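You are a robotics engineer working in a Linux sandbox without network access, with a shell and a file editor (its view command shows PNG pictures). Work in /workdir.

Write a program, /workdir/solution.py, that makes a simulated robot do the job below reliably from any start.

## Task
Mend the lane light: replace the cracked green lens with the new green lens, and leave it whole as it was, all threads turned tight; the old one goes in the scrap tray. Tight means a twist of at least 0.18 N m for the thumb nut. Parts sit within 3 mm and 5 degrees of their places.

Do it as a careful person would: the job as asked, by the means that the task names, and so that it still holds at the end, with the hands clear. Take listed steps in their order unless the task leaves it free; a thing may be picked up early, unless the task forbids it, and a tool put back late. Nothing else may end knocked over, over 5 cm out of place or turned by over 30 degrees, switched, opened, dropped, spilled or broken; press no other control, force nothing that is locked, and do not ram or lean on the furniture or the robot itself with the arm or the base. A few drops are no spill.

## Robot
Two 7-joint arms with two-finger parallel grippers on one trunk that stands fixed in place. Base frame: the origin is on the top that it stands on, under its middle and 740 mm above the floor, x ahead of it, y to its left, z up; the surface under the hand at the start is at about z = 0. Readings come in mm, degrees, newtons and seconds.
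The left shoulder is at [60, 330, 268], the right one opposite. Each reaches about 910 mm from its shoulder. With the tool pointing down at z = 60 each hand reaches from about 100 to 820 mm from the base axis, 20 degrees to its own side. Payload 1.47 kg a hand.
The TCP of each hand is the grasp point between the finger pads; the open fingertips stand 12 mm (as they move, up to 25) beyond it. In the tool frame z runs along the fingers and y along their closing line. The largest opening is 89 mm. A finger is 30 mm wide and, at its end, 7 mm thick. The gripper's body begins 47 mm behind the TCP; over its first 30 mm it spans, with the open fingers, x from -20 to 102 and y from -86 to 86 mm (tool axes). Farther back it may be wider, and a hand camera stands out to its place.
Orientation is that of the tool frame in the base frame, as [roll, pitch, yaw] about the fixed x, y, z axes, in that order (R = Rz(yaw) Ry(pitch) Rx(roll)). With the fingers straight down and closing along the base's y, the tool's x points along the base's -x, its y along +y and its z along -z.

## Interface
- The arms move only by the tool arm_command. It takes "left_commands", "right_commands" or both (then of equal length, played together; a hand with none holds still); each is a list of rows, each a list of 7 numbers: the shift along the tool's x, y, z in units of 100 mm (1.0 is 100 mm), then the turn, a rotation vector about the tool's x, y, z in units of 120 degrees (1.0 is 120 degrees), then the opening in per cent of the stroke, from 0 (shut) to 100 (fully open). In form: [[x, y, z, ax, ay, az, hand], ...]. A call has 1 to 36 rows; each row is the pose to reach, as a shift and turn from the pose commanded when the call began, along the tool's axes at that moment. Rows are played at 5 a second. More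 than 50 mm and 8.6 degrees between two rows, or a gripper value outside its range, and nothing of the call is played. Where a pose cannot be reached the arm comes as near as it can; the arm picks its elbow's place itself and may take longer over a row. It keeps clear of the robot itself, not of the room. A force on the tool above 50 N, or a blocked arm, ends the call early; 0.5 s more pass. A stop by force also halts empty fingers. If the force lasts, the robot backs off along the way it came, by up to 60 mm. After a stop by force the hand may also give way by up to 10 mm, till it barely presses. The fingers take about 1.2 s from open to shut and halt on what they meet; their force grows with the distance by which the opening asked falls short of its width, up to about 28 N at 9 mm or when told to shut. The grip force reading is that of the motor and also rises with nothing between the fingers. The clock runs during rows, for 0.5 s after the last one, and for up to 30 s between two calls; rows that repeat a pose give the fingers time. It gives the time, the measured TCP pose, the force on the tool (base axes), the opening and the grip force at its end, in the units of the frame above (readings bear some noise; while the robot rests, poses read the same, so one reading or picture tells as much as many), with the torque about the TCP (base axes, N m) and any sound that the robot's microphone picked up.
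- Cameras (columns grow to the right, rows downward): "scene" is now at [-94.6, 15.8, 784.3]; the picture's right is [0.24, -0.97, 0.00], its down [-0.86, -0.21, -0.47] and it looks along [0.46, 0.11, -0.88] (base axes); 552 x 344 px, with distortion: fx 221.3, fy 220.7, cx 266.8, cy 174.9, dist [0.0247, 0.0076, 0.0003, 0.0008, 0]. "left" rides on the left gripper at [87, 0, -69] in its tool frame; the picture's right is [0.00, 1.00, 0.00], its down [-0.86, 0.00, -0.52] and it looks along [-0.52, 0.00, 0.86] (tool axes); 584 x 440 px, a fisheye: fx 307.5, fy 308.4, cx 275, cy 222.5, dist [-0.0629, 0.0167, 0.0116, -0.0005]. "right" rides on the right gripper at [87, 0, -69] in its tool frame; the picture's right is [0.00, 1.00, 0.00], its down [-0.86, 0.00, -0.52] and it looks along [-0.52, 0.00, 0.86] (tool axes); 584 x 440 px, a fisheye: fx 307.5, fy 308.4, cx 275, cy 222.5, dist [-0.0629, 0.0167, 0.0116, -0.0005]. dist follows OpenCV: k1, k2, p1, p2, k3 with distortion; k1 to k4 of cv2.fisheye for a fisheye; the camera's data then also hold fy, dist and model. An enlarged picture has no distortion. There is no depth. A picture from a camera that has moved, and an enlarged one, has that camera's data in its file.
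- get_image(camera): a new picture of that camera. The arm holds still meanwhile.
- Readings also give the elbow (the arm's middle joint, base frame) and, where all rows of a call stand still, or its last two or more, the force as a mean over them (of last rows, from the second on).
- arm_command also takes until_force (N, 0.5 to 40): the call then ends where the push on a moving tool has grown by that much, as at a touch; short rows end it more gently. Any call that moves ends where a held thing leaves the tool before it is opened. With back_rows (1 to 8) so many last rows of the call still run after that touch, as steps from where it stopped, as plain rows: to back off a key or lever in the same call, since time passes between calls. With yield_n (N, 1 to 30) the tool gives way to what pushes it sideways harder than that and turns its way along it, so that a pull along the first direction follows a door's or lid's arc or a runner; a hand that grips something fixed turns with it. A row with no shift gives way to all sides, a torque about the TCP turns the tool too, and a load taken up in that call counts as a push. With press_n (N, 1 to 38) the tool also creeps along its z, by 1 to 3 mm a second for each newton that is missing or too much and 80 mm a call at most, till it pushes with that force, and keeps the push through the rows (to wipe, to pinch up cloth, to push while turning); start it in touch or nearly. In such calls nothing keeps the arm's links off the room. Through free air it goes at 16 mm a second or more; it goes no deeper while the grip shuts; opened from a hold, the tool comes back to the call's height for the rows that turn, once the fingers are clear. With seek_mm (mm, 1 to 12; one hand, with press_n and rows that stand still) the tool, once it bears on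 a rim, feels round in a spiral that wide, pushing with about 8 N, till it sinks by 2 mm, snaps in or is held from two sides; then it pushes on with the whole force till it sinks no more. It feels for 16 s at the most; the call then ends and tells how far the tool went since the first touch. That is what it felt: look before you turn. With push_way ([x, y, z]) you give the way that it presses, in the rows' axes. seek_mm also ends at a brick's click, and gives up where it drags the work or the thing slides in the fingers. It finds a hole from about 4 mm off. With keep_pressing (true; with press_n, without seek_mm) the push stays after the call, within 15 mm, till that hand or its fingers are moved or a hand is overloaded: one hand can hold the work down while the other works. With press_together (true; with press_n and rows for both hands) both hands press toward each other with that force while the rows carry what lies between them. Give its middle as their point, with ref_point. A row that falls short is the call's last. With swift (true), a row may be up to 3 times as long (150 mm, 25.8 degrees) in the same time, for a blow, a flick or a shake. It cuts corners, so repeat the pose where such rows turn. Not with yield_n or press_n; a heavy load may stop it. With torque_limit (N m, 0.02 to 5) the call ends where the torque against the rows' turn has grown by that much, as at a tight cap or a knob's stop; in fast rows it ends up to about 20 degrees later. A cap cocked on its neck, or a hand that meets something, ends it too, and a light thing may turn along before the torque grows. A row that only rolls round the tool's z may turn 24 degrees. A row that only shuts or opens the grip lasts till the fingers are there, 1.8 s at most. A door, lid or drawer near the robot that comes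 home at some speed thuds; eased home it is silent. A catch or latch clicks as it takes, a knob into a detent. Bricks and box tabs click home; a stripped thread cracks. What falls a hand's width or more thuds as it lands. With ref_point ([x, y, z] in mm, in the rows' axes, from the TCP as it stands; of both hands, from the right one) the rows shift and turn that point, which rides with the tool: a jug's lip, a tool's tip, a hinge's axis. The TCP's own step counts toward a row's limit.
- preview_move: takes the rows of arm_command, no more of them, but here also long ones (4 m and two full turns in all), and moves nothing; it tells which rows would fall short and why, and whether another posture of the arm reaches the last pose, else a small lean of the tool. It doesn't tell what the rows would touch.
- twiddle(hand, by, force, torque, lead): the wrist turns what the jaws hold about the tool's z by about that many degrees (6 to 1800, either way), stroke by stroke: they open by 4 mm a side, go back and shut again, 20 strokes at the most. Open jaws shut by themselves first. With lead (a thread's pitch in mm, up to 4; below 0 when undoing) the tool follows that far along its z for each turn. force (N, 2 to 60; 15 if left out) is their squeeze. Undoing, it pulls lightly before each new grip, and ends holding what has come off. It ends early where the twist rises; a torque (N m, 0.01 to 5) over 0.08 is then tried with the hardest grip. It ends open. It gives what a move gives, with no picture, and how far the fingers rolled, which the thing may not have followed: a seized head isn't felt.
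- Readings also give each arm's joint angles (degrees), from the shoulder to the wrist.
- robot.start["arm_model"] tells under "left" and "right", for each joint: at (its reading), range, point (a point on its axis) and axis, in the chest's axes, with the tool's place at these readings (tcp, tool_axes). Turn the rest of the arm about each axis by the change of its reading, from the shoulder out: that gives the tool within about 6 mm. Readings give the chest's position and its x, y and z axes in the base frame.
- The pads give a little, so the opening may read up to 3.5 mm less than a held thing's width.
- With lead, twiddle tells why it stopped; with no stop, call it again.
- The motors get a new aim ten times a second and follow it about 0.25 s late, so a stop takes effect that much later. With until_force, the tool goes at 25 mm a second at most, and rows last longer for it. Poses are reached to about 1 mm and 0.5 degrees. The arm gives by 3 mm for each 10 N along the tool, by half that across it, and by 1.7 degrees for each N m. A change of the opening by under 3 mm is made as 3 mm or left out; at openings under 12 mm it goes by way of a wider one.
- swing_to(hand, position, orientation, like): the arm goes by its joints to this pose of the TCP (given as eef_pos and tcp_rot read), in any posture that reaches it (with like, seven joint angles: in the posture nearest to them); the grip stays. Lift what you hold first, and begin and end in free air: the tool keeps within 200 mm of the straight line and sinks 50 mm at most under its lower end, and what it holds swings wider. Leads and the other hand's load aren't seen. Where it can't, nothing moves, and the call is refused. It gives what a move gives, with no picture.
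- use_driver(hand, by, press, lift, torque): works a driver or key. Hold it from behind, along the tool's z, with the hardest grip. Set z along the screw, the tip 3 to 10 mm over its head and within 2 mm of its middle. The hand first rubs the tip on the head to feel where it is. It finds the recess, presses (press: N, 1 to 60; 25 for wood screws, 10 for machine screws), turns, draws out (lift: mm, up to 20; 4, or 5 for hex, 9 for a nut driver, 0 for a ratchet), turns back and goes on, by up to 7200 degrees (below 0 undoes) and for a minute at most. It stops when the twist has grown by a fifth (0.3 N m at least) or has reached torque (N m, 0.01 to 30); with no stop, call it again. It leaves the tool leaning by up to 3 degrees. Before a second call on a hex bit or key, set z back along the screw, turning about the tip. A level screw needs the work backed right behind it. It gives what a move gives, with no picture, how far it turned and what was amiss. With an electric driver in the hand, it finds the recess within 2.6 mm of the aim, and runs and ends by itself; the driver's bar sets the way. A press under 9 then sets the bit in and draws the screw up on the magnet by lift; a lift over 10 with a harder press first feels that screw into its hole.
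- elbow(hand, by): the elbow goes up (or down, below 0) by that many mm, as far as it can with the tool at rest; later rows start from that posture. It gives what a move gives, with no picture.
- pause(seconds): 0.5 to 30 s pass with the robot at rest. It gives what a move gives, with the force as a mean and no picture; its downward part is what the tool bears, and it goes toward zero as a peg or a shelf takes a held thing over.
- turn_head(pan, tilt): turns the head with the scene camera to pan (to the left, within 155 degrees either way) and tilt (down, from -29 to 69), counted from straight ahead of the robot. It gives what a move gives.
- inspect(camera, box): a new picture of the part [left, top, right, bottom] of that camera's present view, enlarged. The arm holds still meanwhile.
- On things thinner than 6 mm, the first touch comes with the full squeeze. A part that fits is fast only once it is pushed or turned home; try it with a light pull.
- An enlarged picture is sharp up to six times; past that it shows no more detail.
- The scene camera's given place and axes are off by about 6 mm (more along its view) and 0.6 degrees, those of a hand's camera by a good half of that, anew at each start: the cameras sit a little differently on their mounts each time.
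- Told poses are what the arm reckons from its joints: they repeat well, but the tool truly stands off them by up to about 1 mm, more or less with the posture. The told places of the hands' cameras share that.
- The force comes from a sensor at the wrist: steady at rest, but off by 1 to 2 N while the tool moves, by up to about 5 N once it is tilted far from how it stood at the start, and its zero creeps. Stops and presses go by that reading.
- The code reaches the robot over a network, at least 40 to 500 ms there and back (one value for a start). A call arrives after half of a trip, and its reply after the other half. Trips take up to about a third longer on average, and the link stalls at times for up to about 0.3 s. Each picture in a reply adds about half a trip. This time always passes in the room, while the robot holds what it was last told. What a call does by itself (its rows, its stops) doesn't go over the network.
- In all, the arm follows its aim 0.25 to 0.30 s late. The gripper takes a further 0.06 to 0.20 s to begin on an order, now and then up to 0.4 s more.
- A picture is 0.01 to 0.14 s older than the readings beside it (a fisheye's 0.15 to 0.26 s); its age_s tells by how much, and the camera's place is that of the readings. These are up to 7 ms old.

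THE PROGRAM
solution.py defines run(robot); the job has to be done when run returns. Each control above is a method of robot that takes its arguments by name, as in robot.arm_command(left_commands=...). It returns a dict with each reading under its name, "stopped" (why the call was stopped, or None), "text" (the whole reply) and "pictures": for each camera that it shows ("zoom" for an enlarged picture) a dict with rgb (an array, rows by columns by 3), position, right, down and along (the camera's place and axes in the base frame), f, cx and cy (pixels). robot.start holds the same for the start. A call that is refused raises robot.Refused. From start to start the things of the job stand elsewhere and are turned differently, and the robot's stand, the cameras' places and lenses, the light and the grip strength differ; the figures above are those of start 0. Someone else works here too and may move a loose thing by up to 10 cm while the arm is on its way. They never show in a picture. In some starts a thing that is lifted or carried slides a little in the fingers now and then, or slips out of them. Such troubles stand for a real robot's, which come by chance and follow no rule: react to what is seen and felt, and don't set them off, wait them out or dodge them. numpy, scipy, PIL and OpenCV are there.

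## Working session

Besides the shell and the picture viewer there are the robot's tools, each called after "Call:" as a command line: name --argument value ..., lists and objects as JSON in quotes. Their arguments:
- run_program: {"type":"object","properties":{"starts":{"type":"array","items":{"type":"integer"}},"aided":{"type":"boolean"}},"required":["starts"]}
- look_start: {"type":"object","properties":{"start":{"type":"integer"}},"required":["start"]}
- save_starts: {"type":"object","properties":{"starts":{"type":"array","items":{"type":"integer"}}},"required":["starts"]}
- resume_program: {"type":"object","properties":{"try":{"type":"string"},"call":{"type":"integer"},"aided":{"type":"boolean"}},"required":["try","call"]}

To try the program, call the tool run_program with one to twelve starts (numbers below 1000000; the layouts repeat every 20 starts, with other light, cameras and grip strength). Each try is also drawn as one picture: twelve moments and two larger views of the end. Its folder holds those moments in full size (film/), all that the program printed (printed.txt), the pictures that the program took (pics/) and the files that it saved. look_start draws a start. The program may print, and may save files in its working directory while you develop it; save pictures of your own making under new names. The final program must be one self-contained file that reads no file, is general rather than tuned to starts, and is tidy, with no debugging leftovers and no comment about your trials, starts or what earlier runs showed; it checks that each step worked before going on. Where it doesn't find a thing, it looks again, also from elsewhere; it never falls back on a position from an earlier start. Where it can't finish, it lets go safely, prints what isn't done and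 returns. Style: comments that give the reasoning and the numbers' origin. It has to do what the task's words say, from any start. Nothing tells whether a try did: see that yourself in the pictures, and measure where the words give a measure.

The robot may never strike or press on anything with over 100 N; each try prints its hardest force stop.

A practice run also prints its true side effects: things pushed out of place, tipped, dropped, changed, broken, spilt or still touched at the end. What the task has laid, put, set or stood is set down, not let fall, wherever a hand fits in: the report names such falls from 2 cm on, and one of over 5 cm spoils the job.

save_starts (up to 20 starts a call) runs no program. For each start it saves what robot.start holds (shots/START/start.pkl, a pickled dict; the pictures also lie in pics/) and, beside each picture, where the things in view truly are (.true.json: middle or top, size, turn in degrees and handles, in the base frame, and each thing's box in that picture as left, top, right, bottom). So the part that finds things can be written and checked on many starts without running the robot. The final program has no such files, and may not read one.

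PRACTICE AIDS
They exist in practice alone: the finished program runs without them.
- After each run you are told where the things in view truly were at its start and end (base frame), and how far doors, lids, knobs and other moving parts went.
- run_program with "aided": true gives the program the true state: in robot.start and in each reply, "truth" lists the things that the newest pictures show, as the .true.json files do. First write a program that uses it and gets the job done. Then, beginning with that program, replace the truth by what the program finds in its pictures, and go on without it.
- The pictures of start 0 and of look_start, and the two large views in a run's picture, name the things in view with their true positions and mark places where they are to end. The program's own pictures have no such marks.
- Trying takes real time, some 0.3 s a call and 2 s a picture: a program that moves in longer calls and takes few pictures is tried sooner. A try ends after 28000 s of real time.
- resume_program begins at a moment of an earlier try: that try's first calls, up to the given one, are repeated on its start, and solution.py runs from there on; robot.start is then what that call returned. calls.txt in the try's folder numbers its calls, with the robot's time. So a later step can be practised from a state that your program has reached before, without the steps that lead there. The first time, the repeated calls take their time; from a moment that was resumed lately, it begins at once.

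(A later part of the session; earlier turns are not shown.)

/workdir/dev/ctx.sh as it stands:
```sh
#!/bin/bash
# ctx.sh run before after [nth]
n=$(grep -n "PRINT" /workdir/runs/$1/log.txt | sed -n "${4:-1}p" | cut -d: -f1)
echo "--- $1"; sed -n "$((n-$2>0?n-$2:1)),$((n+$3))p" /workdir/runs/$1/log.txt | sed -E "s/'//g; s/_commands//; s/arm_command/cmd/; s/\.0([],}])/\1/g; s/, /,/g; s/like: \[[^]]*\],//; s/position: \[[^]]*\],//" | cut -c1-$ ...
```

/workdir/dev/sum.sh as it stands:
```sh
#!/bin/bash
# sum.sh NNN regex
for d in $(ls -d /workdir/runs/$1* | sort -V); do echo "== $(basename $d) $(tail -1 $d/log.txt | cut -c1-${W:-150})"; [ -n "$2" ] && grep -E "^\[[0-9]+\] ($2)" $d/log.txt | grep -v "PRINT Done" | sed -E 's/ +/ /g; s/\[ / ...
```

Call:
run_program --starts '[0,1,2,7,10,4,5,6]' --aided true

```text
start 0: the program ran to its end; ended at 1232 s after 510 calls; force stops 0; side effects: none; picture: runs/014_start0/film.png
truly, at the start (base frame, mm): green lens middle [241.0, -101.0, 21.0], turned -176.0 degrees; red lens middle [310.0, 30.0, 119.0], turned -90.0 degrees; number drum middle [310.0, 30.0, 155.0], turned -90.0 degrees; thumb nut middle [310.0, 30.0, 178.0], turned -90.0 degrees; cracked green lens middle [310.0, 30.0, 77.0], turned -90.0 degrees; scrap tray top [310.0, 340.0, 4.0], turned -90.0 degrees; leaflet middle [513.0, -147.0, 133.0], turned -103.0 degrees
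truly, at the end (base frame, mm): green lens middle [310.0, 31.0, 77.0], turned -74.0 degrees; red lens middle [310.0, 30.0, 119.0], turned -12.0 degrees; number drum middle [310.0, 31.0, 155.0], turned 90.0 degrees; thumb nut middle [310.0, 30.0, 178.0], turned -138.0 degrees; cracked green lens middle [310.0, 339.0, 25.0], turned -20.0 degrees; scrap tray top [310.0, 340.0, 4.0], turned -90.0 degrees
The number drum: it is upside down.
The thumb nut: it is upside down.
Done: the new lens is in, the nut is tight and the cracked lens is in the tray.

start 1: the program ran to its end; ended at 777 s after 316 calls; force stops 0; side effects: signal drum is still touched; picture: runs/014_start1/film.png
truly, at the start (base frame, mm): green lens middle [260.0, -115.0, 21.0], turned -134.0 degrees; red lens middle [310.0, -20.0, 119.0], turned -90.0 degrees; number drum middle [310.0, -20.0, 155.0], turned -90.0 degrees; thumb nut middle [310.0, -20.0, 178.0], turned -90.0 degrees; cracked green lens middle [310.0, -20.0, 77.0], turned -90.0 degrees; scrap tray top [310.0, 290.0, 4.0], turned -90.0 degrees; leaflet middle [544.0, -201.0, 133.0], turned -74.0 degrees; scrap tray middle [310.0, 290.0, 18.0], turned -90.0 degrees
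truly, at the end (base frame, mm): green lens middle [311.0, -20.0, 77.0], turned -117.0 degrees; red lens middle [311.0, -20.0, 119.0], turned 16.0 degrees; number drum middle [223.0, -679.0, 435.0], turned -142.0 degrees; thumb nut middle [436.0, 105.0, 9.0], turned 94.0 degrees; cracked green lens middle [311.0, 290.0, 25.0], turned -131.0 degrees; scrap tray top [310.0, 290.0, 4.0], turned -90.0 degrees
Stopped: the right hand finds no free way down. Not done: fit the number drum; screw on the thumb nut; take the hands away.
While letting go: the right hand finds no free way down.

start 2: the program ran to its end; ended at 1049 s after 387 calls; force stops 0; side effects: none; picture: runs/014_start2/film.png
truly, at the start (base frame, mm): green lens middle [303.0, 15.0, 21.0], turned -92.0 degrees; red lens middle [260.0, -70.0, 119.0], turned -90.0 degrees; number drum middle [260.0, -70.0, 155.0], turned -90.0 degrees; thumb nut middle [260.0, -70.0, 178.0], turned -90.0 degrees; cracked green lens middle [260.0, -70.0, 77.0], turned -90.0 degrees; scrap tray top [260.0, 240.0, 4.0], turned -90.0 degrees; leaflet middle [461.0, -280.0, 133.0], turned -87.0 degrees
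truly, at the end (base frame, mm): green lens middle [260.0, -71.0, 77.0], turned -106.0 degrees; red lens middle [261.0, -70.0, 119.0], turned -153.0 degrees; number drum middle [260.0, -70.0, 155.0], turned -91.0 degrees; thumb nut middle [260.0, -70.0, 178.0], turned -79.0 degrees; cracked green lens middle [260.0, 239.0, 25.0], turned 0.0 degrees; scrap tray top [260.0, 240.0, 4.0], turned -90.0 degrees
Done: the new lens is in, the nut is tight and the cracked lens is in the tray.

start 7: the program ran to its end; ended at 921 s after 453 calls; force stops 0; side effects: signal drum is still touched; picture: runs/014_start7/film.png
truly, at the start (base frame, mm): green lens middle [191.0, 21.0, 21.0], turned 60.0 degrees; red lens middle [310.0, 30.0, 119.0], turned -90.0 degrees; number drum middle [310.0, 30.0, 155.0], turned -90.0 degrees; thumb nut middle [310.0, 30.0, 178.0], turned -90.0 degrees; cracked green lens middle [310.0, 30.0, 77.0], turned -90.0 degrees; scrap tray top [310.0, 340.0, 4.0], turned -90.0 degrees; leaflet middle [509.0, -74.0, 133.0], turned -80.0 degrees; scrap tray middle [310.0, 340.0, 18.0], turned -90.0 degrees
truly, at the end (base frame, mm): green lens middle [311.0, 30.0, 77.0], turned -177.0 degrees; red lens middle [310.0, 30.0, 119.0], turned -116.0 degrees; number drum middle [222.0, 679.0, 435.0], turned 174.0 degrees; thumb nut middle [236.0, -120.0, 9.0], turned -170.0 degrees; cracked green lens middle [306.0, 341.0, 25.0], turned 0.0 degrees; scrap tray top [310.0, 340.0, 4.0], turned -90.0 degrees
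The number drum: the left hand finds no free way down.
The number drum: the left hand finds no free way down.
The number drum: the left hand finds no free way down.
The number drum: the left hand finds no free way down.
The number drum: the left hand finds no free way down.
The number drum: the left hand finds no free way down.
The number drum: the left hand finds no free way down.
The number drum: the left hand finds no free way down.
The number drum: the left hand finds no free way down.
The number drum: the left hand finds no free way down.
The number drum: the left hand finds no free way down.
The number drum: the left hand finds no free way down.
The number drum: the left hand finds no free way down.
The number drum: the left hand finds no free way down.
The number drum: the left hand finds no free way down.
The number drum: the left hand finds no free way down.
The number drum: the left hand finds no free way down.
The number drum: the left hand finds no free way down.
The number drum: the left hand finds no free way down.
The number drum: the left hand finds no free way down.
The number drum: the left hand finds no free way down.
The number drum: the left hand finds no free way down.
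The number drum: the left hand finds no free way down.
The number drum: the left hand finds no free way down.
Stopped: the number drum could not be brought to the post. Not done: fit the number drum; screw on the thumb nut; take the hands away.
While letting go: the left hand finds no free way down.

start 10: the program ran to its end; ended at 1197 s after 450 calls; force stops 0; side effects: none; picture: runs/014_start10/film.png
truly, at the start (base frame, mm): green lens middle [318.0, -315.0, 21.0], turned 158.0 degrees; red lens middle [310.0, -120.0, 119.0], turned -90.0 degrees; number drum middle [310.0, -120.0, 155.0], turned -90.0 degrees; thumb nut middle [310.0, -120.0, 178.0], turned -90.0 degrees; cracked green lens middle [310.0, -120.0, 77.0], turned -90.0 degrees; scrap tray top [310.0, 190.0, 4.0], turned -90.0 degrees; scrap tray middle [310.0, 190.0, 18.0], turned -90.0 degrees
truly, at the end (base frame, mm): green lens middle [310.0, -120.0, 77.0], turned 161.0 degrees; red lens middle [311.0, -120.0, 119.0], turned -74.0 degrees; number drum middle [310.0, -120.0, 155.0], turned -91.0 degrees; thumb nut middle [310.0, -120.0, 178.0], turned 77.0 degrees; cracked green lens middle [310.0, 190.0, 25.0], turned -130.0 degrees; scrap tray top [310.0, 190.0, 4.0], turned -90.0 degrees
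The number drum: it is upside down.
The thumb nut: it is upside down.
Done: the new lens is in, the nut is tight and the cracked lens is in the tray.

start 4: the program ran to its end; ended at 4464 s after 726 calls; force stops 0; side effects: none; picture: runs/014_start4/film.png
truly, at the start (base frame, mm): green lens middle [412.0, 245.0, 21.0], turned 125.0 degrees; red lens middle [325.0, 127.0, 119.0], turned 45.0 degrees; number drum middle [325.0, 127.0, 155.0], turned 45.0 degrees; thumb nut middle [325.0, 127.0, 178.0], turned 45.0 degrees; cracked green lens middle [325.0, 127.0, 77.0], turned 45.0 degrees; scrap tray top [106.0, -92.0, 4.0], turned 45.0 degrees; scrap tray middle [106.0, -92.0, 18.0], turned 45.0 degrees; leaflet middle [318.0, 503.0, 133.0], turned 45.0 degrees
truly, at the end (base frame, mm): green lens middle [326.0, 127.0, 77.0], turned 85.0 degrees; red lens middle [326.0, 128.0, 119.0], turned -93.0 degrees; number drum middle [326.0, 127.0, 155.0], turned 44.0 degrees; thumb nut middle [376.0, 277.0, 9.0], turned 35.0 degrees; cracked green lens middle [108.0, -93.0, 25.0], turned 65.0 degrees; scrap tray top [106.0, -92.0, 4.0], turned 45.0 degrees; leaflet middle [318.0, 503.0, 133.0], turned 45.0 degrees
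The thumb nut: it is upside down.
The thumb nut: it is not down on the drum.
The thumb nut: it is not down on the drum.
The thumb nut: it is not down on the drum.
The thumb nut: it is not down on the drum.
The thumb nut: it is not down on the drum.
The thumb nut: it is not down on the drum.
The thumb nut: it is not down on the drum.
The thumb nut: it is not down on the drum.
The thumb nut: it is not down on the drum.
The thumb nut: it did not find the stud.
Stopped: the thumb nut could not be brought to the post. Not done: screw on the thumb nut; take the hands away.

start 5: the program ran to its end; ended at 676 s after 418 calls; force stops 0; side effects: signal red is still touched; picture: runs/014_start5/film.png
truly, at the start (base frame, mm): green lens middle [194.0, -16.0, 21.0], turned -28.0 degrees; red lens middle [210.0, -120.0, 119.0], turned -90.0 degrees; number drum middle [210.0, -120.0, 155.0], turned -90.0 degrees; thumb nut middle [210.0, -120.0, 178.0], turned -90.0 degrees; cracked green lens middle [210.0, -120.0, 77.0], turned -90.0 degrees; scrap tray top [210.0, 190.0, 4.0], turned -90.0 degrees; leaflet middle [413.0, -377.0, 133.0], turned -93.0 degrees
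truly, at the end (base frame, mm): 
The red lens: the right hand finds no free way down.
The red lens: the right hand finds no free way down.
The red lens: the right hand finds no free way down.
The red lens: the right hand finds no free way down.
The red lens: the right hand finds no free way down.
The red lens: the right hand finds no free way down.
The red lens: the right hand finds no free way down.
The red lens: the right hand finds no free way down.
The red lens: the right hand finds no free way down.
The red lens: the right hand finds no free way down.
The red lens: the right hand finds no free way down.
The red lens: the right hand finds no free way down.
The red lens: the right hand finds no free way down.
The red lens: the right hand finds no free way down.
The red lens: the right hand finds no free way down.
The red lens: the right hand finds no free way down.
The red lens: the right hand finds no free way down.
The red lens: the right hand finds no free way down.
The red lens: the right hand finds no free way down.
The red lens: the right hand finds no free way down.
The red lens: the right hand finds no free way down.
The red lens: the right hand finds no free way down.
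The red lens: the right hand finds no free way down.
The red lens: the right hand finds no free way down.
Stopped: the red lens could not be brought to the post. Not done: fit the red lens; fit the number drum; screw on the thumb nut; take the hands away.
While letting go: the right hand finds no free way down.

start 6: the program ran to its end; ended at 772 s after 334 calls; force stops 0; side effects: signal drum is still touched; picture: runs/014_start6/film.png
truly, at the start (base frame, mm): green lens middle [252.0, 50.0, 21.0], turned -46.0 degrees; red lens middle [260.0, -70.0, 119.0], turned -90.0 degrees; number drum middle [260.0, -70.0, 155.0], turned -90.0 degrees; thumb nut middle [260.0, -70.0, 178.0], turned -90.0 degrees; cracked green lens middle [260.0, -70.0, 77.0], turned -90.0 degrees; scrap tray top [260.0, 240.0, 4.0], turned -90.0 degrees; leaflet middle [429.0, -315.0, 133.0], turned -90.0 degrees; scrap tray middle [260.0, 240.0, 18.0], turned -90.0 degrees
truly, at the end (base frame, mm): green lens middle [260.0, -70.0, 77.0], turned 5.0 degrees; red lens middle [260.0, -71.0, 119.0], turned -45.0 degrees; number drum middle [221.0, -677.0, 435.0], turned 166.0 degrees; thumb nut middle [410.0, 6.0, 9.0], turned -105.0 degrees; cracked green lens middle [261.0, 239.0, 25.0], turned -106.0 degrees; scrap tray top [260.0, 240.0, 4.0], turned -90.0 degrees
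The new lens: it slipped out of the fingers.
Stopped: the right hand finds no free way down. Not done: fit the number drum; screw on the thumb nut; take the hands away.
While letting go: the right hand finds no free way down.
```

```bash
cd /workdir; for s in 5 7; do W=330 dev/ctx.sh 014_start$s 0 0; grep -n -m1 -E "TIPFAIL|PRINT" runs/014_start$s/log.txt; n=$(grep -n -m1 -E "no free way" runs/014_start$s/log.txt | cut -d: -f1); sed -n "$((n-22)),$((n))p" runs/014_start$s/log.txt | sed -E "s/'//g; s/_commands//; s/\.0([],}])/\1/g; s/, /,/g" | cut -c1-300; done
```

```text
--- 014_start5
[591] PRINT The red lens: the right hand finds no free way down.
333:[591] PRINT The red lens: the right hand finds no free way down.
[566]   # 230 get_image {camera: left}  
[566] sight red lens [209.61  32.35   0.  ] [-0.87  0.5   0.  ] 0.89
[566] ways [ 0.97  0.33 -0.04  0.38  0.23  0.21] 0
[566] route red lens right -50.0 40.0 table [185.11  29.99   0.  ]
[571]   # 231 swing_to {hand: left,position: [427.3,335,358.6],like: [-1,-21.1,0.2,116.5,0,84.7,26.6],orientation: [-179.9,0,27.4]} p [427.9,334.3,358.9] gap 71.0 F [0,0,-0.5] q [-1.1,-20.9,0.4,116.2,0,84.8,26.9] 
[574]   # 232 swing_to {hand: left,position: [220.7,674.4,450],like: [-65,-14.3,0,95,0,99.3,0],orientation: [180,0,65]} p [221,674,450.2] gap 71.0 F [0.1,-0.4,-0.7] q [-62.6,-14.2,-1.8,94.8,-0.5,99.5,0.4] 
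[576]   # 233 swing_to {hand: right,position: [437.6,-316.6,373.9],like: [-9.1,-12.6,-3.4,107.9,22.2,95.5,-58.8],orientation: [-158.5,-13.8,43.8]} p [437.2,-317,373.8] gap 71.3 F [-0.4,-0.1,0.2] q [-8.5,-12.6,-4,107.9,22,95.5,-58.7] 
[579]   # 234 swing_to {hand: right,position: [218.4,27.3,335],like: [43.9,-10.8,-4.6,120.8,45.1,91.7,-118.2],orientation: [180,-50,150]} p [218,27.4,335] gap 71.3 F [-0.3,-0.2,0.1] q [42.4,-10.9,-3,120.8,45.1,91.8,-118.2] 
[579]   # 235 preview_move {right: [-2.31,-0,1.94,80]} every row is in reach 
[582]   # 236 arm_command {right: [-1.58,-0,1.33,80]} p [217.9,26.8,128.4] gap 71.3 F [-0.4,-0.1,0.1] 
[582]   # 237 get_image {camera: right}  
[582] sight red lens [209.2   31.78   0.  ] [-0.87  0.5   0.  ] 0.93
[583]   # 238 arm_command {right: [-0.34,-0.01,0.29,80]} p [217.9,27.1,82.6] gap 71.3 F [-0.6,-0.2,0.3] 
[586]   # 239 arm_command {right: [-0.38,-0,0.32,80],until_force: 6} p [218.1,27.2,32.8] gap 71.3 F [-0.6,-0.1,0] 
[588]   # 240 arm_command {right: [0,0,0,0]} p [218.1,27.1,32.8] gap 54.5 F [-0.5,-0.2,0.2] 
[591]   # 241 arm_command {right: [1.74,0,-1.46,0]} p [218,26.5,260.5] gap 54.5 F [-0.4,-0.2,-0.2] 
[591]   # 242 swing_to {hand: right,position: [189.6,27.4,260],like: [52.3,-15,-3.9,133.2,39.6,75.2,63.4],orientation: [180,40,-30]} REFUSED it found no way there; nothing moved
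[591]   # 243 swing_to {hand: right,position: [190.2,30.9,260],like: [55.1,4,-2,110.2,26.4,96.6,38.8],orientation: [180,40,10]} REFUSED it found no way there; nothing moved
[591]   # 244 swing_to {hand: right,position: [190.3,30,260],like: [53.6,-0.2,-2.5,115.7,30,92,44.7],orientation: [180,40,0]} REFUSED it found no way there; nothing moved
[591]   # 245 swing_to {hand: right,position: [190.2,29.1,260],like: [52.6,-4.8,-3,121.4,33.5,86.9,50.6],orientation: [180,40,-10]} REFUSED it found no way there; nothing moved
[591]   # 246 swing_to {hand: right,position: [189.9,28.2,260],like: [52.1,-9.7,-3.4,127.3,36.7,81.4,56.8],orientation: [180,40,-20]} REFUSED it found no way there; nothing moved
[591]   # 247 swing_to {hand: right,position: [189.9,31.7,260],like: [57,7.7,-1.6,105.1,22.5,100.7,32.9],orientation: [180,40,20]} REFUSED it found no way there; nothing moved
[591] PRINT The red lens: the right hand finds no free way down.
--- 014_start7
[779] PRINT The number drum: the left hand finds no free way down.
390:[779] PRINT The number drum: the left hand finds no free way down.
[752] sight number drum [159.79 107.88   0.  ] [0.95 0.3  0.  ] 0.68
[760]   # 267 swing_to {hand: left,position: [159.8,107.9,260],like: [65.9,-48.2,-0,150.3,-0,78,-134.1],orientation: [180,0,160]} p [160.1,108.3,259.9] gap 71.7 F [0.1,0.2,0.1] q [66.4,-48.3,-0.5,150.3,-0.4,78,-133.8] 
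[760]   # 268 preview_move {left: [0,0,0,80]} every row is in reach 
[760]   # 269 get_image {camera: left}  
[760] sight number drum [159.68 107.71   0.  ] [0.94 0.34 0.  ] 0.83
[760] ways [0.53 0.95 1.03 1.1  0.03 0.22] 0
[760] route number drum left -50.0 40.0 table [160.1  104.88   0.  ]
[765]   # 270 swing_to {hand: left,position: [172.7,112.5,260],like: [32.1,-24.3,-4.9,142.6,33.3,98,-138.1],orientation: [180,-50,-160]} p [173.3,113.2,260.2] gap 71.7 F [0.2,1.7,-2.1] q [32,-24.3,-4.8,142.5,33.1,98,-138.3] 
[765]   # 271 preview_move {left: [-1.73,-0,1.45,80]} every row is in reach 
[767]   # 272 arm_command {left: [-1.01,-0,0.84,80]} p [172.7,113.5,128.3] gap 71.7 F [0,1.5,-1.6] 
[767]   # 273 get_image {camera: left}  
[767] sight number drum [159.21 107.24   0.  ] [0.94 0.34 0.  ] 0.91
[770]   # 274 arm_command {left: [-0.34,-0,0.29,80]} p [172,112.1,83.7] gap 71.7 F [0.1,1.6,-1.8] 
[773]   # 275 arm_command {left: [-0.38,-0,0.32,80],until_force: 6} p [172.8,112.2,33.8] gap 71.7 F [0,1.5,-1.8] 
[775]   # 276 arm_command {left: [0,0,0,0]} p [172.8,112.3,34] gap 55.7 F [0,1.5,-1.5] 
[779]   # 277 arm_command {left: [1.73,0,-1.45,0]} p [172,112.5,260.6] gap 55.7 F [0,1.4,-2.3] 
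[779]   # 278 swing_to {hand: left,position: [162.1,99.4,260],like: [67.5,-8.7,0.2,122.5,-1.5,106.1,-2.2],orientation: [180,40,-70]} REFUSED it found no way there; nothing moved
[779]   # 279 swing_to {hand: left,position: [165.5,106.9,260],like: [38.1,-31.7,-4.1,144.9,29.7,91.9,49.3],orientation: [180,40,20]} REFUSED it found no way there; nothing moved
[779]   # 280 swing_to {hand: left,position: [161.1,99.2,260],like: [71.2,-9.3,0.7,123.2,-5.3,105.7,-7.8],orientation: [180,40,-80]} REFUSED it found no way there; nothing moved
[779]   # 281 swing_to {hand: left,position: [160.1,99.1,260],like: [74.8,-10.4,1.1,124.5,-9.1,104.9,-13.3],orientation: [-180,40,-90]} REFUSED it found no way there; nothing moved
[779]   # 282 swing_to {hand: left,position: [165.1,107.8,260],like: [36,-37.6,-4.5,149.4,32.2,88.9,56.2],orientation: [180,40,30]} REFUSED it found no way there; nothing moved
[779]   # 283 swing_to {hand: left,position: [159.1,99.2,260],like: [78.4,-12.2,1.6,126.5,-12.8,103.6,-18.9],orientation: [180,40,-100]} REFUSED it found no way there; nothing moved
[779] PRINT The number drum: the left hand finds no free way down.
```

```bash
cd /workdir && D=" " dev/sum.sh 014 "final nut" | sed 's/np.float64//g' | sed -E 's/(\.[0-9][0-9])[0-9]+/\1/g' | cut -c1-500; grep -E "\] nut \[|nut None|nut on|calib" runs/014_start4/log.txt | tail -24 | cut -c1-150; for s in 1 6; do n=$(grep -n -m1 -E "no free way" runs/014_start$s/log.txt | cut -d: -f1); sed -n "$((n-6)),$((n))p" runs/014_start$s/log.txt | sed -E "s/'//g; s/_commands//; s/\.0([],}])/\1/g; s/, /,/g" | cut -c1-300; done
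```

```text
== 014_start0 [1232] PRINT Done: the new lens is in, the nut is tight and the cracked lens is in the tray.
[1227] final nut ((0.27), (0.06))
== 014_start1 [777]   # 316 swing_to {'hand': 'right', 'position': [220.7, -674.3, 450.0], 'like': [-65.0, -14.3, 0.0, 95.0, 0.0, 99.3, 0.0], 'orientation': [180.0,

== 014_start2 [1048] PRINT Done: the new lens is in, the nut is tight and the cracked lens is in the tray.
[1042] final nut ((0.06), (-0.02))
== 014_start4 [4464]   # 726 swing_to {'hand': 'left', 'position': [220.7, 674.5, 450.0], 'like': [-65.0, -14.3, 0.0, 95.0, 0.0, 99.3, 0.0], 'orientation': [180.0, 
[1226] final nut None [1601] final nut None [1972] final nut None [2348] final nut None [2719] final nut None [3090] final nut None [3464] final nut None [3842] final nut None [4216] final nut None
== 014_start5 [676]   # 418 swing_to {'hand': 'right', 'position': [220.7, -674.4, 450.0], 'like': [-65.0, -14.3, -0.0, 95.0, 0.0, 99.3, 0.0], 'orientation': [180.0

== 014_start6 [772]   # 334 swing_to {'hand': 'right', 'position': [220.6, -674.4, 450.0], 'like': [-65.0, -14.3, 0.0, 95.0, -0.0, 99.3, -0.0], 'orientation': [180.

== 014_start7 [921]   # 453 swing_to {'hand': 'left', 'position': [220.8, 674.4, 450.0], 'like': [-65.0, -14.3, -0.0, 95.0, -0.0, 99.3, 0.0], 'orientation': [180.0,

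== 014_start10 [1197] PRINT Done: the new lens is in, the nut is tight and the cracked lens is in the tray.
[1189] final nut ((0.29), (-1.17))
[1601] nut [324.42 126.27 170.  ] 0.99
[1601] final nut None
[1822] nut on [-0.25  0.39  0.5 ]
[1972] nut [324.37 126.37 170.  ] 0.98
[1972] final nut None
[2196] nut on [-0.45  0.99  0.1 ]
[2348] nut [324.59 126.23 170.  ] 0.98
[2348] final nut None
[2569] nut on [-0.15  0.19  0.1 ]
[2719] nut [324.47 126.36 170.  ] 0.99
[2719] final nut None
[2940] nut on [-0.35  0.69  0.9 ]
[3090] nut [324.39 126.43 170.  ] 0.99
[3090] final nut None
[3313] nut on [-0.55  1.29  0.7 ]
[3464] nut [324.3  126.47 170.  ] 0.98
[3464] final nut None
[3689] nut on [-0.55  1.19  0.5 ]
[3842] nut [324.33 126.44 170.  ] 0.98
[3842] final nut None
[4063] nut on [-0.45  0.39  0.4 ]
[4216] nut [324.74 126.35 170.  ] 0.99
[4216] final nut None
[4437] nut on [-0.35  0.59 -3.8 ]
[761]   # 295 swing_to {hand: right,position: [165.6,-97.5,260],like: [39.7,-30.5,-4.1,144.2,30.4,90.7,50.2],orientation: [180,40,-20]} REFUSED it found no way there; nothing moved
[761]   # 296 swing_to {hand: right,position: [162.1,-90.1,260],like: [68,-7,0.2,120.8,-1.2,106.2,-1.8],orientation: [180,40,70]} REFUSED it found no way there; nothing moved
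[761]   # 297 swing_to {hand: right,position: [161.2,-89.8,260],like: [71.6,-7.5,0.6,121.4,-5.1,105.8,-7.4],orientation: [180,40,80]} REFUSED it found no way there; nothing moved
[761]   # 298 swing_to {hand: right,position: [165.2,-98.4,260],like: [37.8,-36.4,-4.5,148.8,32.9,87.5,57.1],orientation: [180,40,-30]} REFUSED it found no way there; nothing moved
[761]   # 299 swing_to {hand: right,position: [160.1,-89.7,260],like: [75.2,-8.7,1.1,122.7,-8.9,104.9,-13],orientation: [180,40,90]} REFUSED it found no way there; nothing moved
[761]   # 300 swing_to {hand: right,position: [159.1,-89.8,260],like: [78.7,-10.4,1.6,124.7,-12.7,103.6,-18.6],orientation: [180,40,100]} REFUSED it found no way there; nothing moved
[761] TIPFAIL the right hand finds no free way down
[760]   # 313 swing_to {hand: right,position: [166,55.1,260],like: [58,0.8,-2.5,114.9,32,89.8,48],orientation: [180,40,0]} REFUSED it found no way there; nothing moved
[760]   # 314 swing_to {hand: right,position: [165.9,56.1,260],like: [59.2,5.2,-2,109.1,28.4,94.8,42.1],orientation: [180,40,10]} REFUSED it found no way there; nothing moved
[760]   # 315 swing_to {hand: right,position: [165.6,57,260],like: [60.9,9.2,-1.6,103.5,24.6,99.4,36.3],orientation: [180,40,20]} REFUSED it found no way there; nothing moved
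[760]   # 316 swing_to {hand: right,position: [165.2,58,260],like: [63,12.8,-1.2,98.3,20.6,103.6,30.3],orientation: [180,40,30]} REFUSED it found no way there; nothing moved
[760]   # 317 swing_to {hand: right,position: [165.9,54.1,260],like: [57.3,-4,-3,121,35.4,84.2,53.9],orientation: [180,40,-10]} REFUSED it found no way there; nothing moved
[760]   # 318 swing_to {hand: right,position: [165.6,53.1,260],like: [57.2,-9.1,-3.4,127.1,38.5,78.2,60.2],orientation: [180,40,-20]} REFUSED it found no way there; nothing moved
[760] TIPFAIL the right hand finds no free way down
```

```bash
cd /workdir && ls && ls src dev && wc -l src/*.py && cat dev/build.sh && cat src/a_head.py
```

```text
dev
pics
runs
shots
solution.py
src
start0
dev:
L.py
build.sh
ctx.sh
e1.py
e2.py
e3.py
e4.py
e5.py
e6.py
e7.py
e8.py
geo.py
kin0.py
lib0.py
m.py
mont.py
scene0.png
scene1.png
src_v1
src_v2
sub.py
sum.sh
t_cal.py
t_cal2.py
t_col.py
t_held.py
t_nut.py
t_plan.py
t_ring.py
t_slide.py
t_survey.py
v.png
v2.png
x_drop.py
x_tip.py
z_dev.py

src:
a_head.py
b_vision.py
c_plan.py
d_arm.py
e_job.py
  114 src/a_head.py
  314 src/b_vision.py
  258 src/c_plan.py
  140 src/d_arm.py
  492 src/e_job.py
 1318 total
#!/bin/bash
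cd /workdir
if [ "$1" = final ]; then cat src/*.py | grep -v -E '^\s*note(_look)?\(' > solution.py; else cat src/*.py dev/z_dev.py $2 > solution.py; fi
python -m py_compile solution.py && wc -l solution.py; rm -rf __pycache__
"""Mend the lane light: swap its cracked green lens for the new one.

The light is a post on a fixed plate. From below it carries a green lens, a red lens and a
number drum, all clamped by a thumb nut. The nut, the drum and the red lens are taken off and
stood on the table, the cracked lens is set into the scrap tray, and the stack is built up
again on the new lens. One arm works at a time, the one that is better placed for the step.
Each step is checked by sight or touch. A part that has moved or slipped is looked for, stood
up if it has fallen over, and carried anew.

Lengths are in mm and angles in degrees, in the base frame, with the table top at z = 0.
"""
import functools
import itertools
from dataclasses import dataclass, field

import cv2
import numpy as np
from scipy.ndimage import median_filter
from scipy.optimize import least_squares
from scipy.spatial.transform import Rotation

UP = np.array([0.0, 0.0, 1.0])


@dataclass(frozen=True)
class Shape:
    """A ring with a bore along its axis, and the colours of its end faces and its side."""
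    radius: float
    body: float
    bore: float
    face: str
    side: str
    collar: float = 0.0     # the height of a narrower foot under the body

    @property
    def middle(self):
        return self.collar + self.body / 2

    @property
    def height(self):
        return self.collar + self.body

    @property
    def opening(self):
        """How wide the fingers come down round it: its place is known to about 2 mm."""
        return 2 * self.radius + 15.0


# Sizes of the product, as measured on it. The nut has twelve sides; 15.6 is its mean radius.
GREEN = Shape(28.0, 42.0, 9.5, "dark", "green")
RED = Shape(28.0, 42.0, 9.5, "dark", "red")
DRUM = Shape(28.0, 30.0, 9.5, "white", "blue")
NUT = Shape(15.6, 13.0, 3.0, "dark", "dark", collar=4.0)
# The post rises from a white base, narrows in a cone and ends in an M6 stud.
POST_RADIUS, BASE_TOP, CONE_FOOT, CONE_TOP, STUD_TOP = 9.0, 56.0, 160.0, 168.0, 184.0
THREAD = 6.0        # the nut's travel, from the start of its thread to its seat
TRAY_HALF, TRAY_RIM, TRAY_FLOOR = np.array([79.0, 69.0]), 35.0, 4.0
# The leaflet is an A3 sheet that leans back on a foot.
LEAFLET_HALF, LEAFLET_LENGTH, LEAFLET_SLOPE, LEAFLET_DEPTH = 210.0, 297.0, 62.5, 193.0

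# Heights of the TCP for travel: a held part passes over the light, or over the leaflet too.
CRUISE = (260.0, 335.0, 400.0)


def heading(yaw):
    """Level unit vector(s) at that angle from the base's x."""
    a = np.radians(yaw)
    return np.stack([np.cos(a), np.sin(a), np.zeros_like(a)], -1)


def bearing(vector):
    return np.degrees(np.arctan2(vector[..., 1], vector[..., 0]))


def wrap(angle, period=360.0):
    return (angle + period / 2) % period - period / 2


def at_height(xy, z):
    xy = np.asarray(xy, float)[..., :2]
    return np.concatenate([xy, np.broadcast_to(z, xy.shape[:-1])[..., None]], -1)


def length(vector):
    return np.linalg.norm(vector, axis=-1)


def unit(vector):
    return vector / (length(vector)[..., None] + 1e-9)


def grid(*axes):
    return np.stack(np.meshgrid(*axes, indexing="ij"), -1).reshape(-1, len(axes))


def patch(centre, half, step):
    """A square grid of places (x, y) round a centre."""
    span = np.arange(-half, half + step / 2, step)
    return grid(centre[0] + span, centre[1] + span)


def ramp(value, low, high):
    return np.clip((value - low) / (high - low), 0.0, 1.0)


def spin(vector):
    """The turn(s) about a vector, by its length in degrees."""
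    return Rotation.from_rotvec(vector, degrees=True).as_matrix()


class Mishap(Exception):
    """A step did not work out."""
```

```bash
cd /workdir && cat src/b_vision.py
```

```text
# ---------------------------------------------------------------------------------------------
# Seeing. There is no depth, so each finder tries places at known heights, projects points of
# the thing's surface into the picture and scores the colours that it meets there.
# ---------------------------------------------------------------------------------------------

class View:
    """One picture with its camera. shift and turn correct the camera's told pose."""

    def __init__(self, picture, shift=0.0, turn=np.eye(3)):
        self.picture = picture
        self.origin = np.asarray(picture["position"], float) + shift
        self.axes = turn @ np.column_stack([picture[k] for k in ("right", "down", "along")])
        self.rgb = cv2.GaussianBlur(np.asarray(picture["rgb"], np.float32), (0, 0), 0.7) + 4.0
        self.maps = {}
        self.blockers = []      # balls (centre, radius) that hide what lies behind them

    def sees(self, points):
        seen = np.isfinite(self.sample(self.rgb, points)[:, 0])
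        rays = unit(points - self.origin)
        for centre, radius in self.blockers:
            seen &= length(np.cross(rays, centre - self.origin)) > radius
        return seen

    def pixels(self, points):
        """Column and row of points; far outside the picture for those the lens cannot see."""
        camera = self.picture
        x, y, z = np.moveaxis((points - self.origin) @ self.axes, -1, 0)
        across = np.hypot(x, y) + 1e-9
        angle = np.arctan2(across, z)
        if camera.get("model") == "fisheye":
            bent = angle * np.polyval([*camera["dist"][::-1], 1.0], angle ** 2)
            u, v = x / across * bent, y / across * bent
        else:
            u, v = x / np.maximum(z, 1.0), y / np.maximum(z, 1.0)
            if camera.get("dist") is not None:
                k1, k2, p1, p2, k3 = camera["dist"]
                r2 = u * u + v * v
                gain = np.polyval([k3, k2, k1, 1.0], r2)
                u, v = (u * gain + 2 * p1 * u * v + p2 * (r2 + 2 * u * u),
                        v * gain + 2 * p2 * u * v + p1 * (r2 + 2 * v * v))
        uv = np.stack([camera["cx"] + camera["f"] * u,
                       camera["cy"] + camera.get("fy", camera["f"]) * v], -1)
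        return np.where(angle[..., None] < 1.05, uv, -1e4)    # the fisheye is black past 60 deg

    def sample(self, image, points):
        """The image's values at these points; NaN outside the picture."""
        uv = self.pixels(points).astype(np.float32).reshape(-1, 2)
        rows = np.resize(uv, (len(uv) // 1024 + 1, 1024, 2))    # cv2.remap wants a modest 2-D map
        values = cv2.remap(image, rows, None, cv2.INTER_LINEAR, borderValue=(np.nan,) * 3)
        values = values.reshape(-1, *image.shape[2:])[:len(uv)]
        return values.reshape(points.shape[:-1] + image.shape[2:])

    def balance(self, centre, half):
        """Make the colour maps. Light and colour cast vary, so all is measured against the
        grey table, which fills most of the square round centre."""
        seen = self.sample(self.rgb, at_height(patch(centre, half, half / 30), 0.0))
        seen = seen[np.isfinite(seen[:, 0])]
        if len(seen) < 50:
            seen = self.rgb[::8, ::8].reshape(-1, 3)
        tint = np.ptp(np.log(seen), axis=1)
        seen = seen[tint <= max(0.3, np.percentile(tint, 20))]
        bright = seen.mean(1)
        table = np.median(seen[bright >= 0.6 * np.percentile(bright, 75)], axis=0)
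        r, g, b = np.moveaxis(self.rgb / table, -1, 0)
        light = (r + g + b) / 3
        red = ramp(r / np.maximum(g, b), 1.3, 1.8)
        green = ramp(g / np.maximum(r, b), 1.1, 1.35)
        blue = ramp(b / np.maximum(r, g), 1.1, 1.35)
        grey = 1 - np.maximum(red, green)
        # Against the table, black plastic reads 0.45 and shadows 0.7 or more. The drum reads
        # 1.2 to 1.35, but only against the table right round it, which shares its shade.
        around = median_filter(light[::12, ::12], 17)
        around = cv2.resize(around, light.shape[::-1])
        maps = dict(light=light, red=red, green=green, blue=blue,
                    dark=grey * ramp(light, 0.72, 0.56),
                    white=grey * ramp(light / np.clip(around, 0.7, 1.0), 1.05, 1.16))
        self.maps = {name: image.astype(np.float32) for name, image in maps.items()}
        return self

    def has(self, colour, points, unseen=0.0):
        """How much of that colour (0 to 1) each point shows."""
        return np.nan_to_num(self.sample(self.maps[colour], points), nan=unseen)

    def arc(self, centres, radius, start=0.0, end=330.0, count=12):
        """Points on level circles round centres; angle 0 is the side that faces the camera."""
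        facing = bearing(self.origin - centres)[..., None]
        return centres[..., None, :] + radius * heading(facing + np.linspace(start, end, count))


def all_of(*shares):
    """Joins the shares of several tests so that one bad test spoils the whole."""
    return np.prod([np.clip(s, 0.0, 1.0) for s in shares], axis=0) ** (2.0 / len(shares))


def best_of(score, guesses, steps):
    """The best-scoring guess, polished on ever finer grids, and its score. Scores have flat
    tops, so each round takes the middle of the top."""
    best = guesses[np.argmax(score(guesses))]
    offsets = grid(*[np.unique(np.linspace(-1.5, 1.5, 7) * step) for step in steps])
    for scale in (1.0, 1.0, 0.5, 0.25):
        near = best + scale * offsets
        scores = score(near)
        best = np.average(near, axis=0, weights=ramp(scores, scores.max() - 0.01, scores.max()))
    return best, float(scores.max())


class Ring:
    """A part as a view would show it, for many guesses at its centre and axis."""

    def __init__(self, view, shape, centres, axes):
        self.view, self.shape, self.centres = view, shape, centres[:, None]
        eye = view.origin - centres
        along = np.sum(eye * axes, -1, keepdims=True)
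        across = eye - along * axes
        # Heights count toward the end that faces the camera, angles from the side that does.
        self.axes = (np.copysign(1.0, along) * axes)[:, None]
        self.front = unit(across)[:, None]
        self.flank = np.cross(self.axes, self.front)
        self.horizon = np.arccos(shape.radius / np.maximum(length(across), shape.radius))[:, None]
        self.face_seen = ramp((np.abs(along[:, 0]) - shape.body / 2) / length(eye), 0.05, 0.3)
        self.side_seen = ramp((length(across) - shape.radius) / length(eye), 0.05, 0.3)

    def spokes(self, angles):
        return np.cos(angles)[..., None] * self.front + np.sin(angles)[..., None] * self.flank

    def points(self, height, radius, angles):
        return self.centres + height * self.axes + radius * self.spokes(angles)

    def colours(self):
        """How well the end face and the side show their colours."""
        shape, r, h = self.shape, self.shape.radius, self.shape.body
        face = np.hstack([self.points(h / 2, k * r, np.arange(0, 6.2, 0.7)) for k in (0.55, 0.85)])
        front = self.horizon * np.linspace(-0.7, 0.7, 11)
        side = np.hstack([self.points(k * h, r, front) for k in (-0.15, 0.15)])
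        face, side = self.view.has(shape.face, face).mean(1), self.view.has(shape.side, side).mean(1)
        if shape is DRUM:       # what of it lies in shade looks like the table, but for the ink
            return np.maximum(self.face_seen * face, self.side_seen * ramp(side, 0.0, 0.15))
        return (1 - self.face_seen * (1 - face)) * (1 - self.side_seen * (1 - side))

    def edges(self, width):
        """How much the colour changes across the part's edges, within width mm of them."""
        shape, r, half = self.shape, self.shape.radius, self.shape.body / 2
        spread = np.linspace(-0.9, 0.9, 14)
        front, back = self.horizon * spread, np.pi + (np.pi - self.horizon) * spread
        arcs = [(-half, r, front, self.side_seen), (half, r, back, 1.5 * self.face_seen),
                (half, shape.bore, np.pi * spread, self.face_seen)]
        if shape is not NUT:            # the nut's face and side look alike
            arcs.append((half, r, front, self.horizon[:, 0] / 1.5))
        if shape in (GREEN, RED):       # a lens has a black rim, 4 mm high, at each end
            arcs += [(k * (half - 4), r, front, self.side_seen / 2) for k in (-1, 1)]
        lines = [(self.points(height, radius, angles), self.spokes(angles + np.pi / 2), weight)
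                 for height, radius, angles, weight in arcs]
        flanks = np.hstack([self.points(k * half, r, self.horizon * (-1, 1)) for k in spread[::3]])
        lines.append((flanks, self.axes, self.side_seen))
        total = 0.0
        for points, tangents, weight in lines:
            rays = points - self.view.origin
            pixel = length(rays)[..., None] / self.view.picture["f"]
            step = np.maximum(width, 1.3 * pixel) * unit(np.cross(rays, tangents))
            one, other = self.view.sample(self.view.rgb, np.stack([points + step, points - step]))
            change = np.nan_to_num(np.max(np.abs(one - other) / (one + other), -1))
            total += weight * np.tanh(change / (0.07 if shape is DRUM else 0.18)).mean(1)
        return total / np.maximum(sum(weight for _, _, weight in lines), 1.0)


def find_ring(view, shape, feet, may_lie=False):
    """A part that stands, or lies, on one of these points (about 4 mm apart): the point under
    its centre, its axis and the score."""
    def axes(poses):        # poses are the foot, 1 for lying, and the bearing of a lying axis
        return np.where(poses[..., 3:4] > 0.5, heading(poses[..., 4]), UP)

    def ring(poses):
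        rise = np.where(poses[:, 3:4] > 0.5, shape.radius, shape.middle)
        return Ring(view, shape, poses[:, :3] + rise * UP, axes(poses))

    def score(poses):
        guess = ring(poses)
        return np.sqrt(guess.colours()) * guess.edges(2.5)

    def share(radius):
        points = view.arc(feet + 0.6 * shape.height * UP, radius * shape.radius)
        return np.maximum(view.has(shape.face, points), view.has(shape.side, points)).mean(-1)

    feet = feet[view.sees(feet + shape.middle * UP)]
    if len(feet) == 0:
        return None, None, 0.0
    # Only blobs of the right colour and size are worth the full test.
    likely = feet[np.argsort(share(1.8) - share(0.6))[:500]]
    found = []
    for lying, yaws, yaw_step in [(0, [0], 0), (1, range(0, 180, 15), 6)][:1 + may_lie]:
        guesses = np.array([(*foot, lying, yaw) for foot in likely for yaw in yaws])
        pose, best = best_of(score, guesses, (3, 3, 0, 0, yaw_step))
        pose, _ = best_of(lambda poses: ring(poses).edges(0.8), pose[None],
                          (0.8, 0.8, 0, 0, yaw_step / 4))
        found.append((pose[:3], axes(pose), best - 0.03 * lying))      # in doubt, it stands
    return max(found, key=lambda one: one[2])


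def find_light(view, places):
    """The axis of the whole light: dark nut on white drum on red on green."""
    def score(xy):
        def share(colour, z, radius, *span):
            return view.has(colour, view.arc(at_height(xy, z), radius, *span)).mean(-1)
        return all_of(share("dark", 187, 10), share("white", 170, 24, -110, 110),
                      share("red", 119, 28, -55, 55, 7), 2 * share("green", 77, 28, -70, 70, 9))
    return best_of(score, places, (3, 3))


def tray_score(view, poses):
    """How well the scrap tray fits poses (x, y, yaw): red up to its rim and not beyond it."""
    side = np.linspace(-0.8, 0.8, 5)
    outline = np.array([p for s in side for p in ((s, 1), (s, -1), (1, s), (-1, s))])

    def red(margin, z):
        offsets = outline * (TRAY_HALF + margin)
        points = (at_height(poses, z)[:, None] + offsets[:, :1] * heading(poses[:, 2:])
                  + offsets[:, 1:] * heading(poses[:, 2:] + 90))
        return view.has("red", points, unseen=0.5)

    # The outline in the picture is the rim on the far sides and the foot on the near ones.
    beyond = 1 - np.minimum(red(5, TRAY_RIM), red(1, 0.0))
    return all_of(red(-4, TRAY_RIM).mean(-1), red(-25, TRAY_RIM).mean(-1), beyond.mean(-1))


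def find_tray(view, places):
    redness = view.has("red", view.arc(at_height(places, TRAY_RIM), 55.0)).mean(-1)
    likely = places[np.argsort(-redness)[:200]]
    guesses = np.array([(*xy, yaw) for xy in likely for yaw in range(0, 180, 10)])
    return best_of(lambda poses: tray_score(view, poses), guesses, (4, 4, 4))


# The larger drawings on the leaflet and bare paper between them, as (across, up the slope) from
# the middle of its lower edge. The first entry is the middle of the dark square "from above".
LEAFLET_INK = np.array([
    (126, 67), (87, 27), (165, 27), (87, 107), (165, 107), (126, 26), (126, 108), (85, 67),
    (167, 67), (-23, 30), (-23, 65), (-23, 90), (-152, 78), (-115, 128), (-152, 161), (-51, 209),
    (50, 227), (-17, 261), (83, 261), (150, 158), (-170, 286), (-90, 286)], float)
LEAFLET_PAPER = np.array([
    (195, 30), (195, 100), (55, 30), (55, 100), (25, 70), (25, 120), (-70, 70), (-70, 115),
    (-100, 40), (-192, 70), (-160, 120), (-100, 200), (-190, 210), (0, 205), (0, 160), (100, 200),
    (195, 200), (-60, 255), (40, 262), (30, 287), (130, 287), (195, 287)], float)


def leaflet_points(poses, marks):
    """Points of the sheet, for poses (x, y, yaw) of the middle of its lower edge."""
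    slope = np.radians(LEAFLET_SLOPE)
    rise = np.cos(slope) * heading(poses[..., 2:] + 90) + np.sin(slope) * UP
    return (at_height(poses, 0.0)[..., None, :] + marks[:, :1] * heading(poses[..., 2:])
            + marks[:, 1:] * rise)


def find_leaflet(view, places):
    """The leaflet's pose, from its print. It is the one tall thing that an arm could hit."""
    def score(poses):
        ink, paper = (view.has("light", leaflet_points(poses, marks), 0.75)
                      for marks in (LEAFLET_INK, LEAFLET_PAPER))
        level = np.maximum(np.median(paper, axis=-1, keepdims=True), 0.6)
        return all_of(ramp(ink / level, 0.9, 0.55).mean(-1), ramp(paper / level, 0.6, 0.9).mean(-1))

    # Only places that could be the dark square need to be tried at every yaw.
    squares = at_height(places, leaflet_points(np.zeros(3), LEAFLET_INK[:1])[0, 2])
    darkness = (view.has("dark", view.arc(squares, 42.0)).mean(-1) + view.has("dark", squares) / 2
                - view.has("dark", view.arc(squares, 95.0)).mean(-1))
    likely = places[np.argsort(-darkness)[:300]]
    guesses = np.array([(*xy, yaw) for xy in likely for yaw in range(0, 360, 4)])
    guesses[:, :2] -= leaflet_points(guesses, LEAFLET_INK[:1])[:, 0, :2] - guesses[:, :2]
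    return best_of(score, guesses, (5, 5, 2))


def find_held(view, shape, centre, turn):
    """A part between the fingers, near where it should be: its centre and the score.
    It can slide along the tool's x and z, and tilt about the closing line."""
    def ring(slides):
        axes = spin(slides[:, 2:] * turn[:, 1]) @ UP
        return Ring(view, shape, centre + slides[:, :2] @ turn.T[::2], axes)

    guesses = grid(range(-12, 13, 2), range(-12, 13, 2), np.arange(-20.0, 21.0, 5.0))
    slide, _ = best_of(lambda slides: ring(slides).edges(1.5), guesses, (1, 1, 2))
    slide, score = best_of(lambda slides: ring(slides).edges(0.5), slide[None], (0.5, 0.5, 1))
    note("tilt", slide[2])
    return centre + slide[:2] @ turn.T[::2], score


def numeral(view, centre):
    """The upright drum's best-seen numeral: its bearing, and its picture laid flat."""
    angles = np.arange(-80.0, 81.0)
    bearings = bearing(view.origin - centre) + angles
    heights = np.arange(13.0, -13.5, -0.5)[:, None, None]
    points = centre + heights * UP + DRUM.radius * heading(bearings)
    # There is a numeral every 90 degrees, 22 degrees wide, so one lies within 45 of the front.
    ink = view.has("blue", points).mean(0)
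    shown = np.convolve(ink * np.cos(np.radians(angles)), np.ones(23), "same")
    column = 30 + np.argmax(shown[30:-30])
    near = np.arange(column - 15, column + 16)
    column = int(round(np.average(near, weights=ink[near] + 1e-6)))
    return bearings[column], view.has("light", points[:, column - 15:column + 16])


def same_way_up(picture, other):
    """Whether two pictures of a numeral match better as they are than with one upside down."""
    core = other[3:-3, 3:-3]
    straight, turned = (cv2.matchTemplate(picture, each.copy(), cv2.TM_CCOEFF_NORMED).max()
                        for each in (core, core[::-1, ::-1]))
    note("numeral", straight, turned)
    return straight >= turned


def collar_on_top(view, top):
    """Whether the held nut is upside down. The step of its collar then shows as a band, 3 mm
    wide, that is darker than both the face and the side."""
    steps = np.arange(-8.0, 11.0, 0.5)[:, None] * heading(bearing(view.origin - top))
    light = np.median(view.has("light", view.arc(top + steps, NUT.radius, -40, 40, 31)), axis=1)
    note("collar", np.max(np.minimum(light[:-16], light[16:]) / light[8:-8]))
    return np.any(np.minimum(light[:-16], light[16:]) > 1.25 * light[8:-8])
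```

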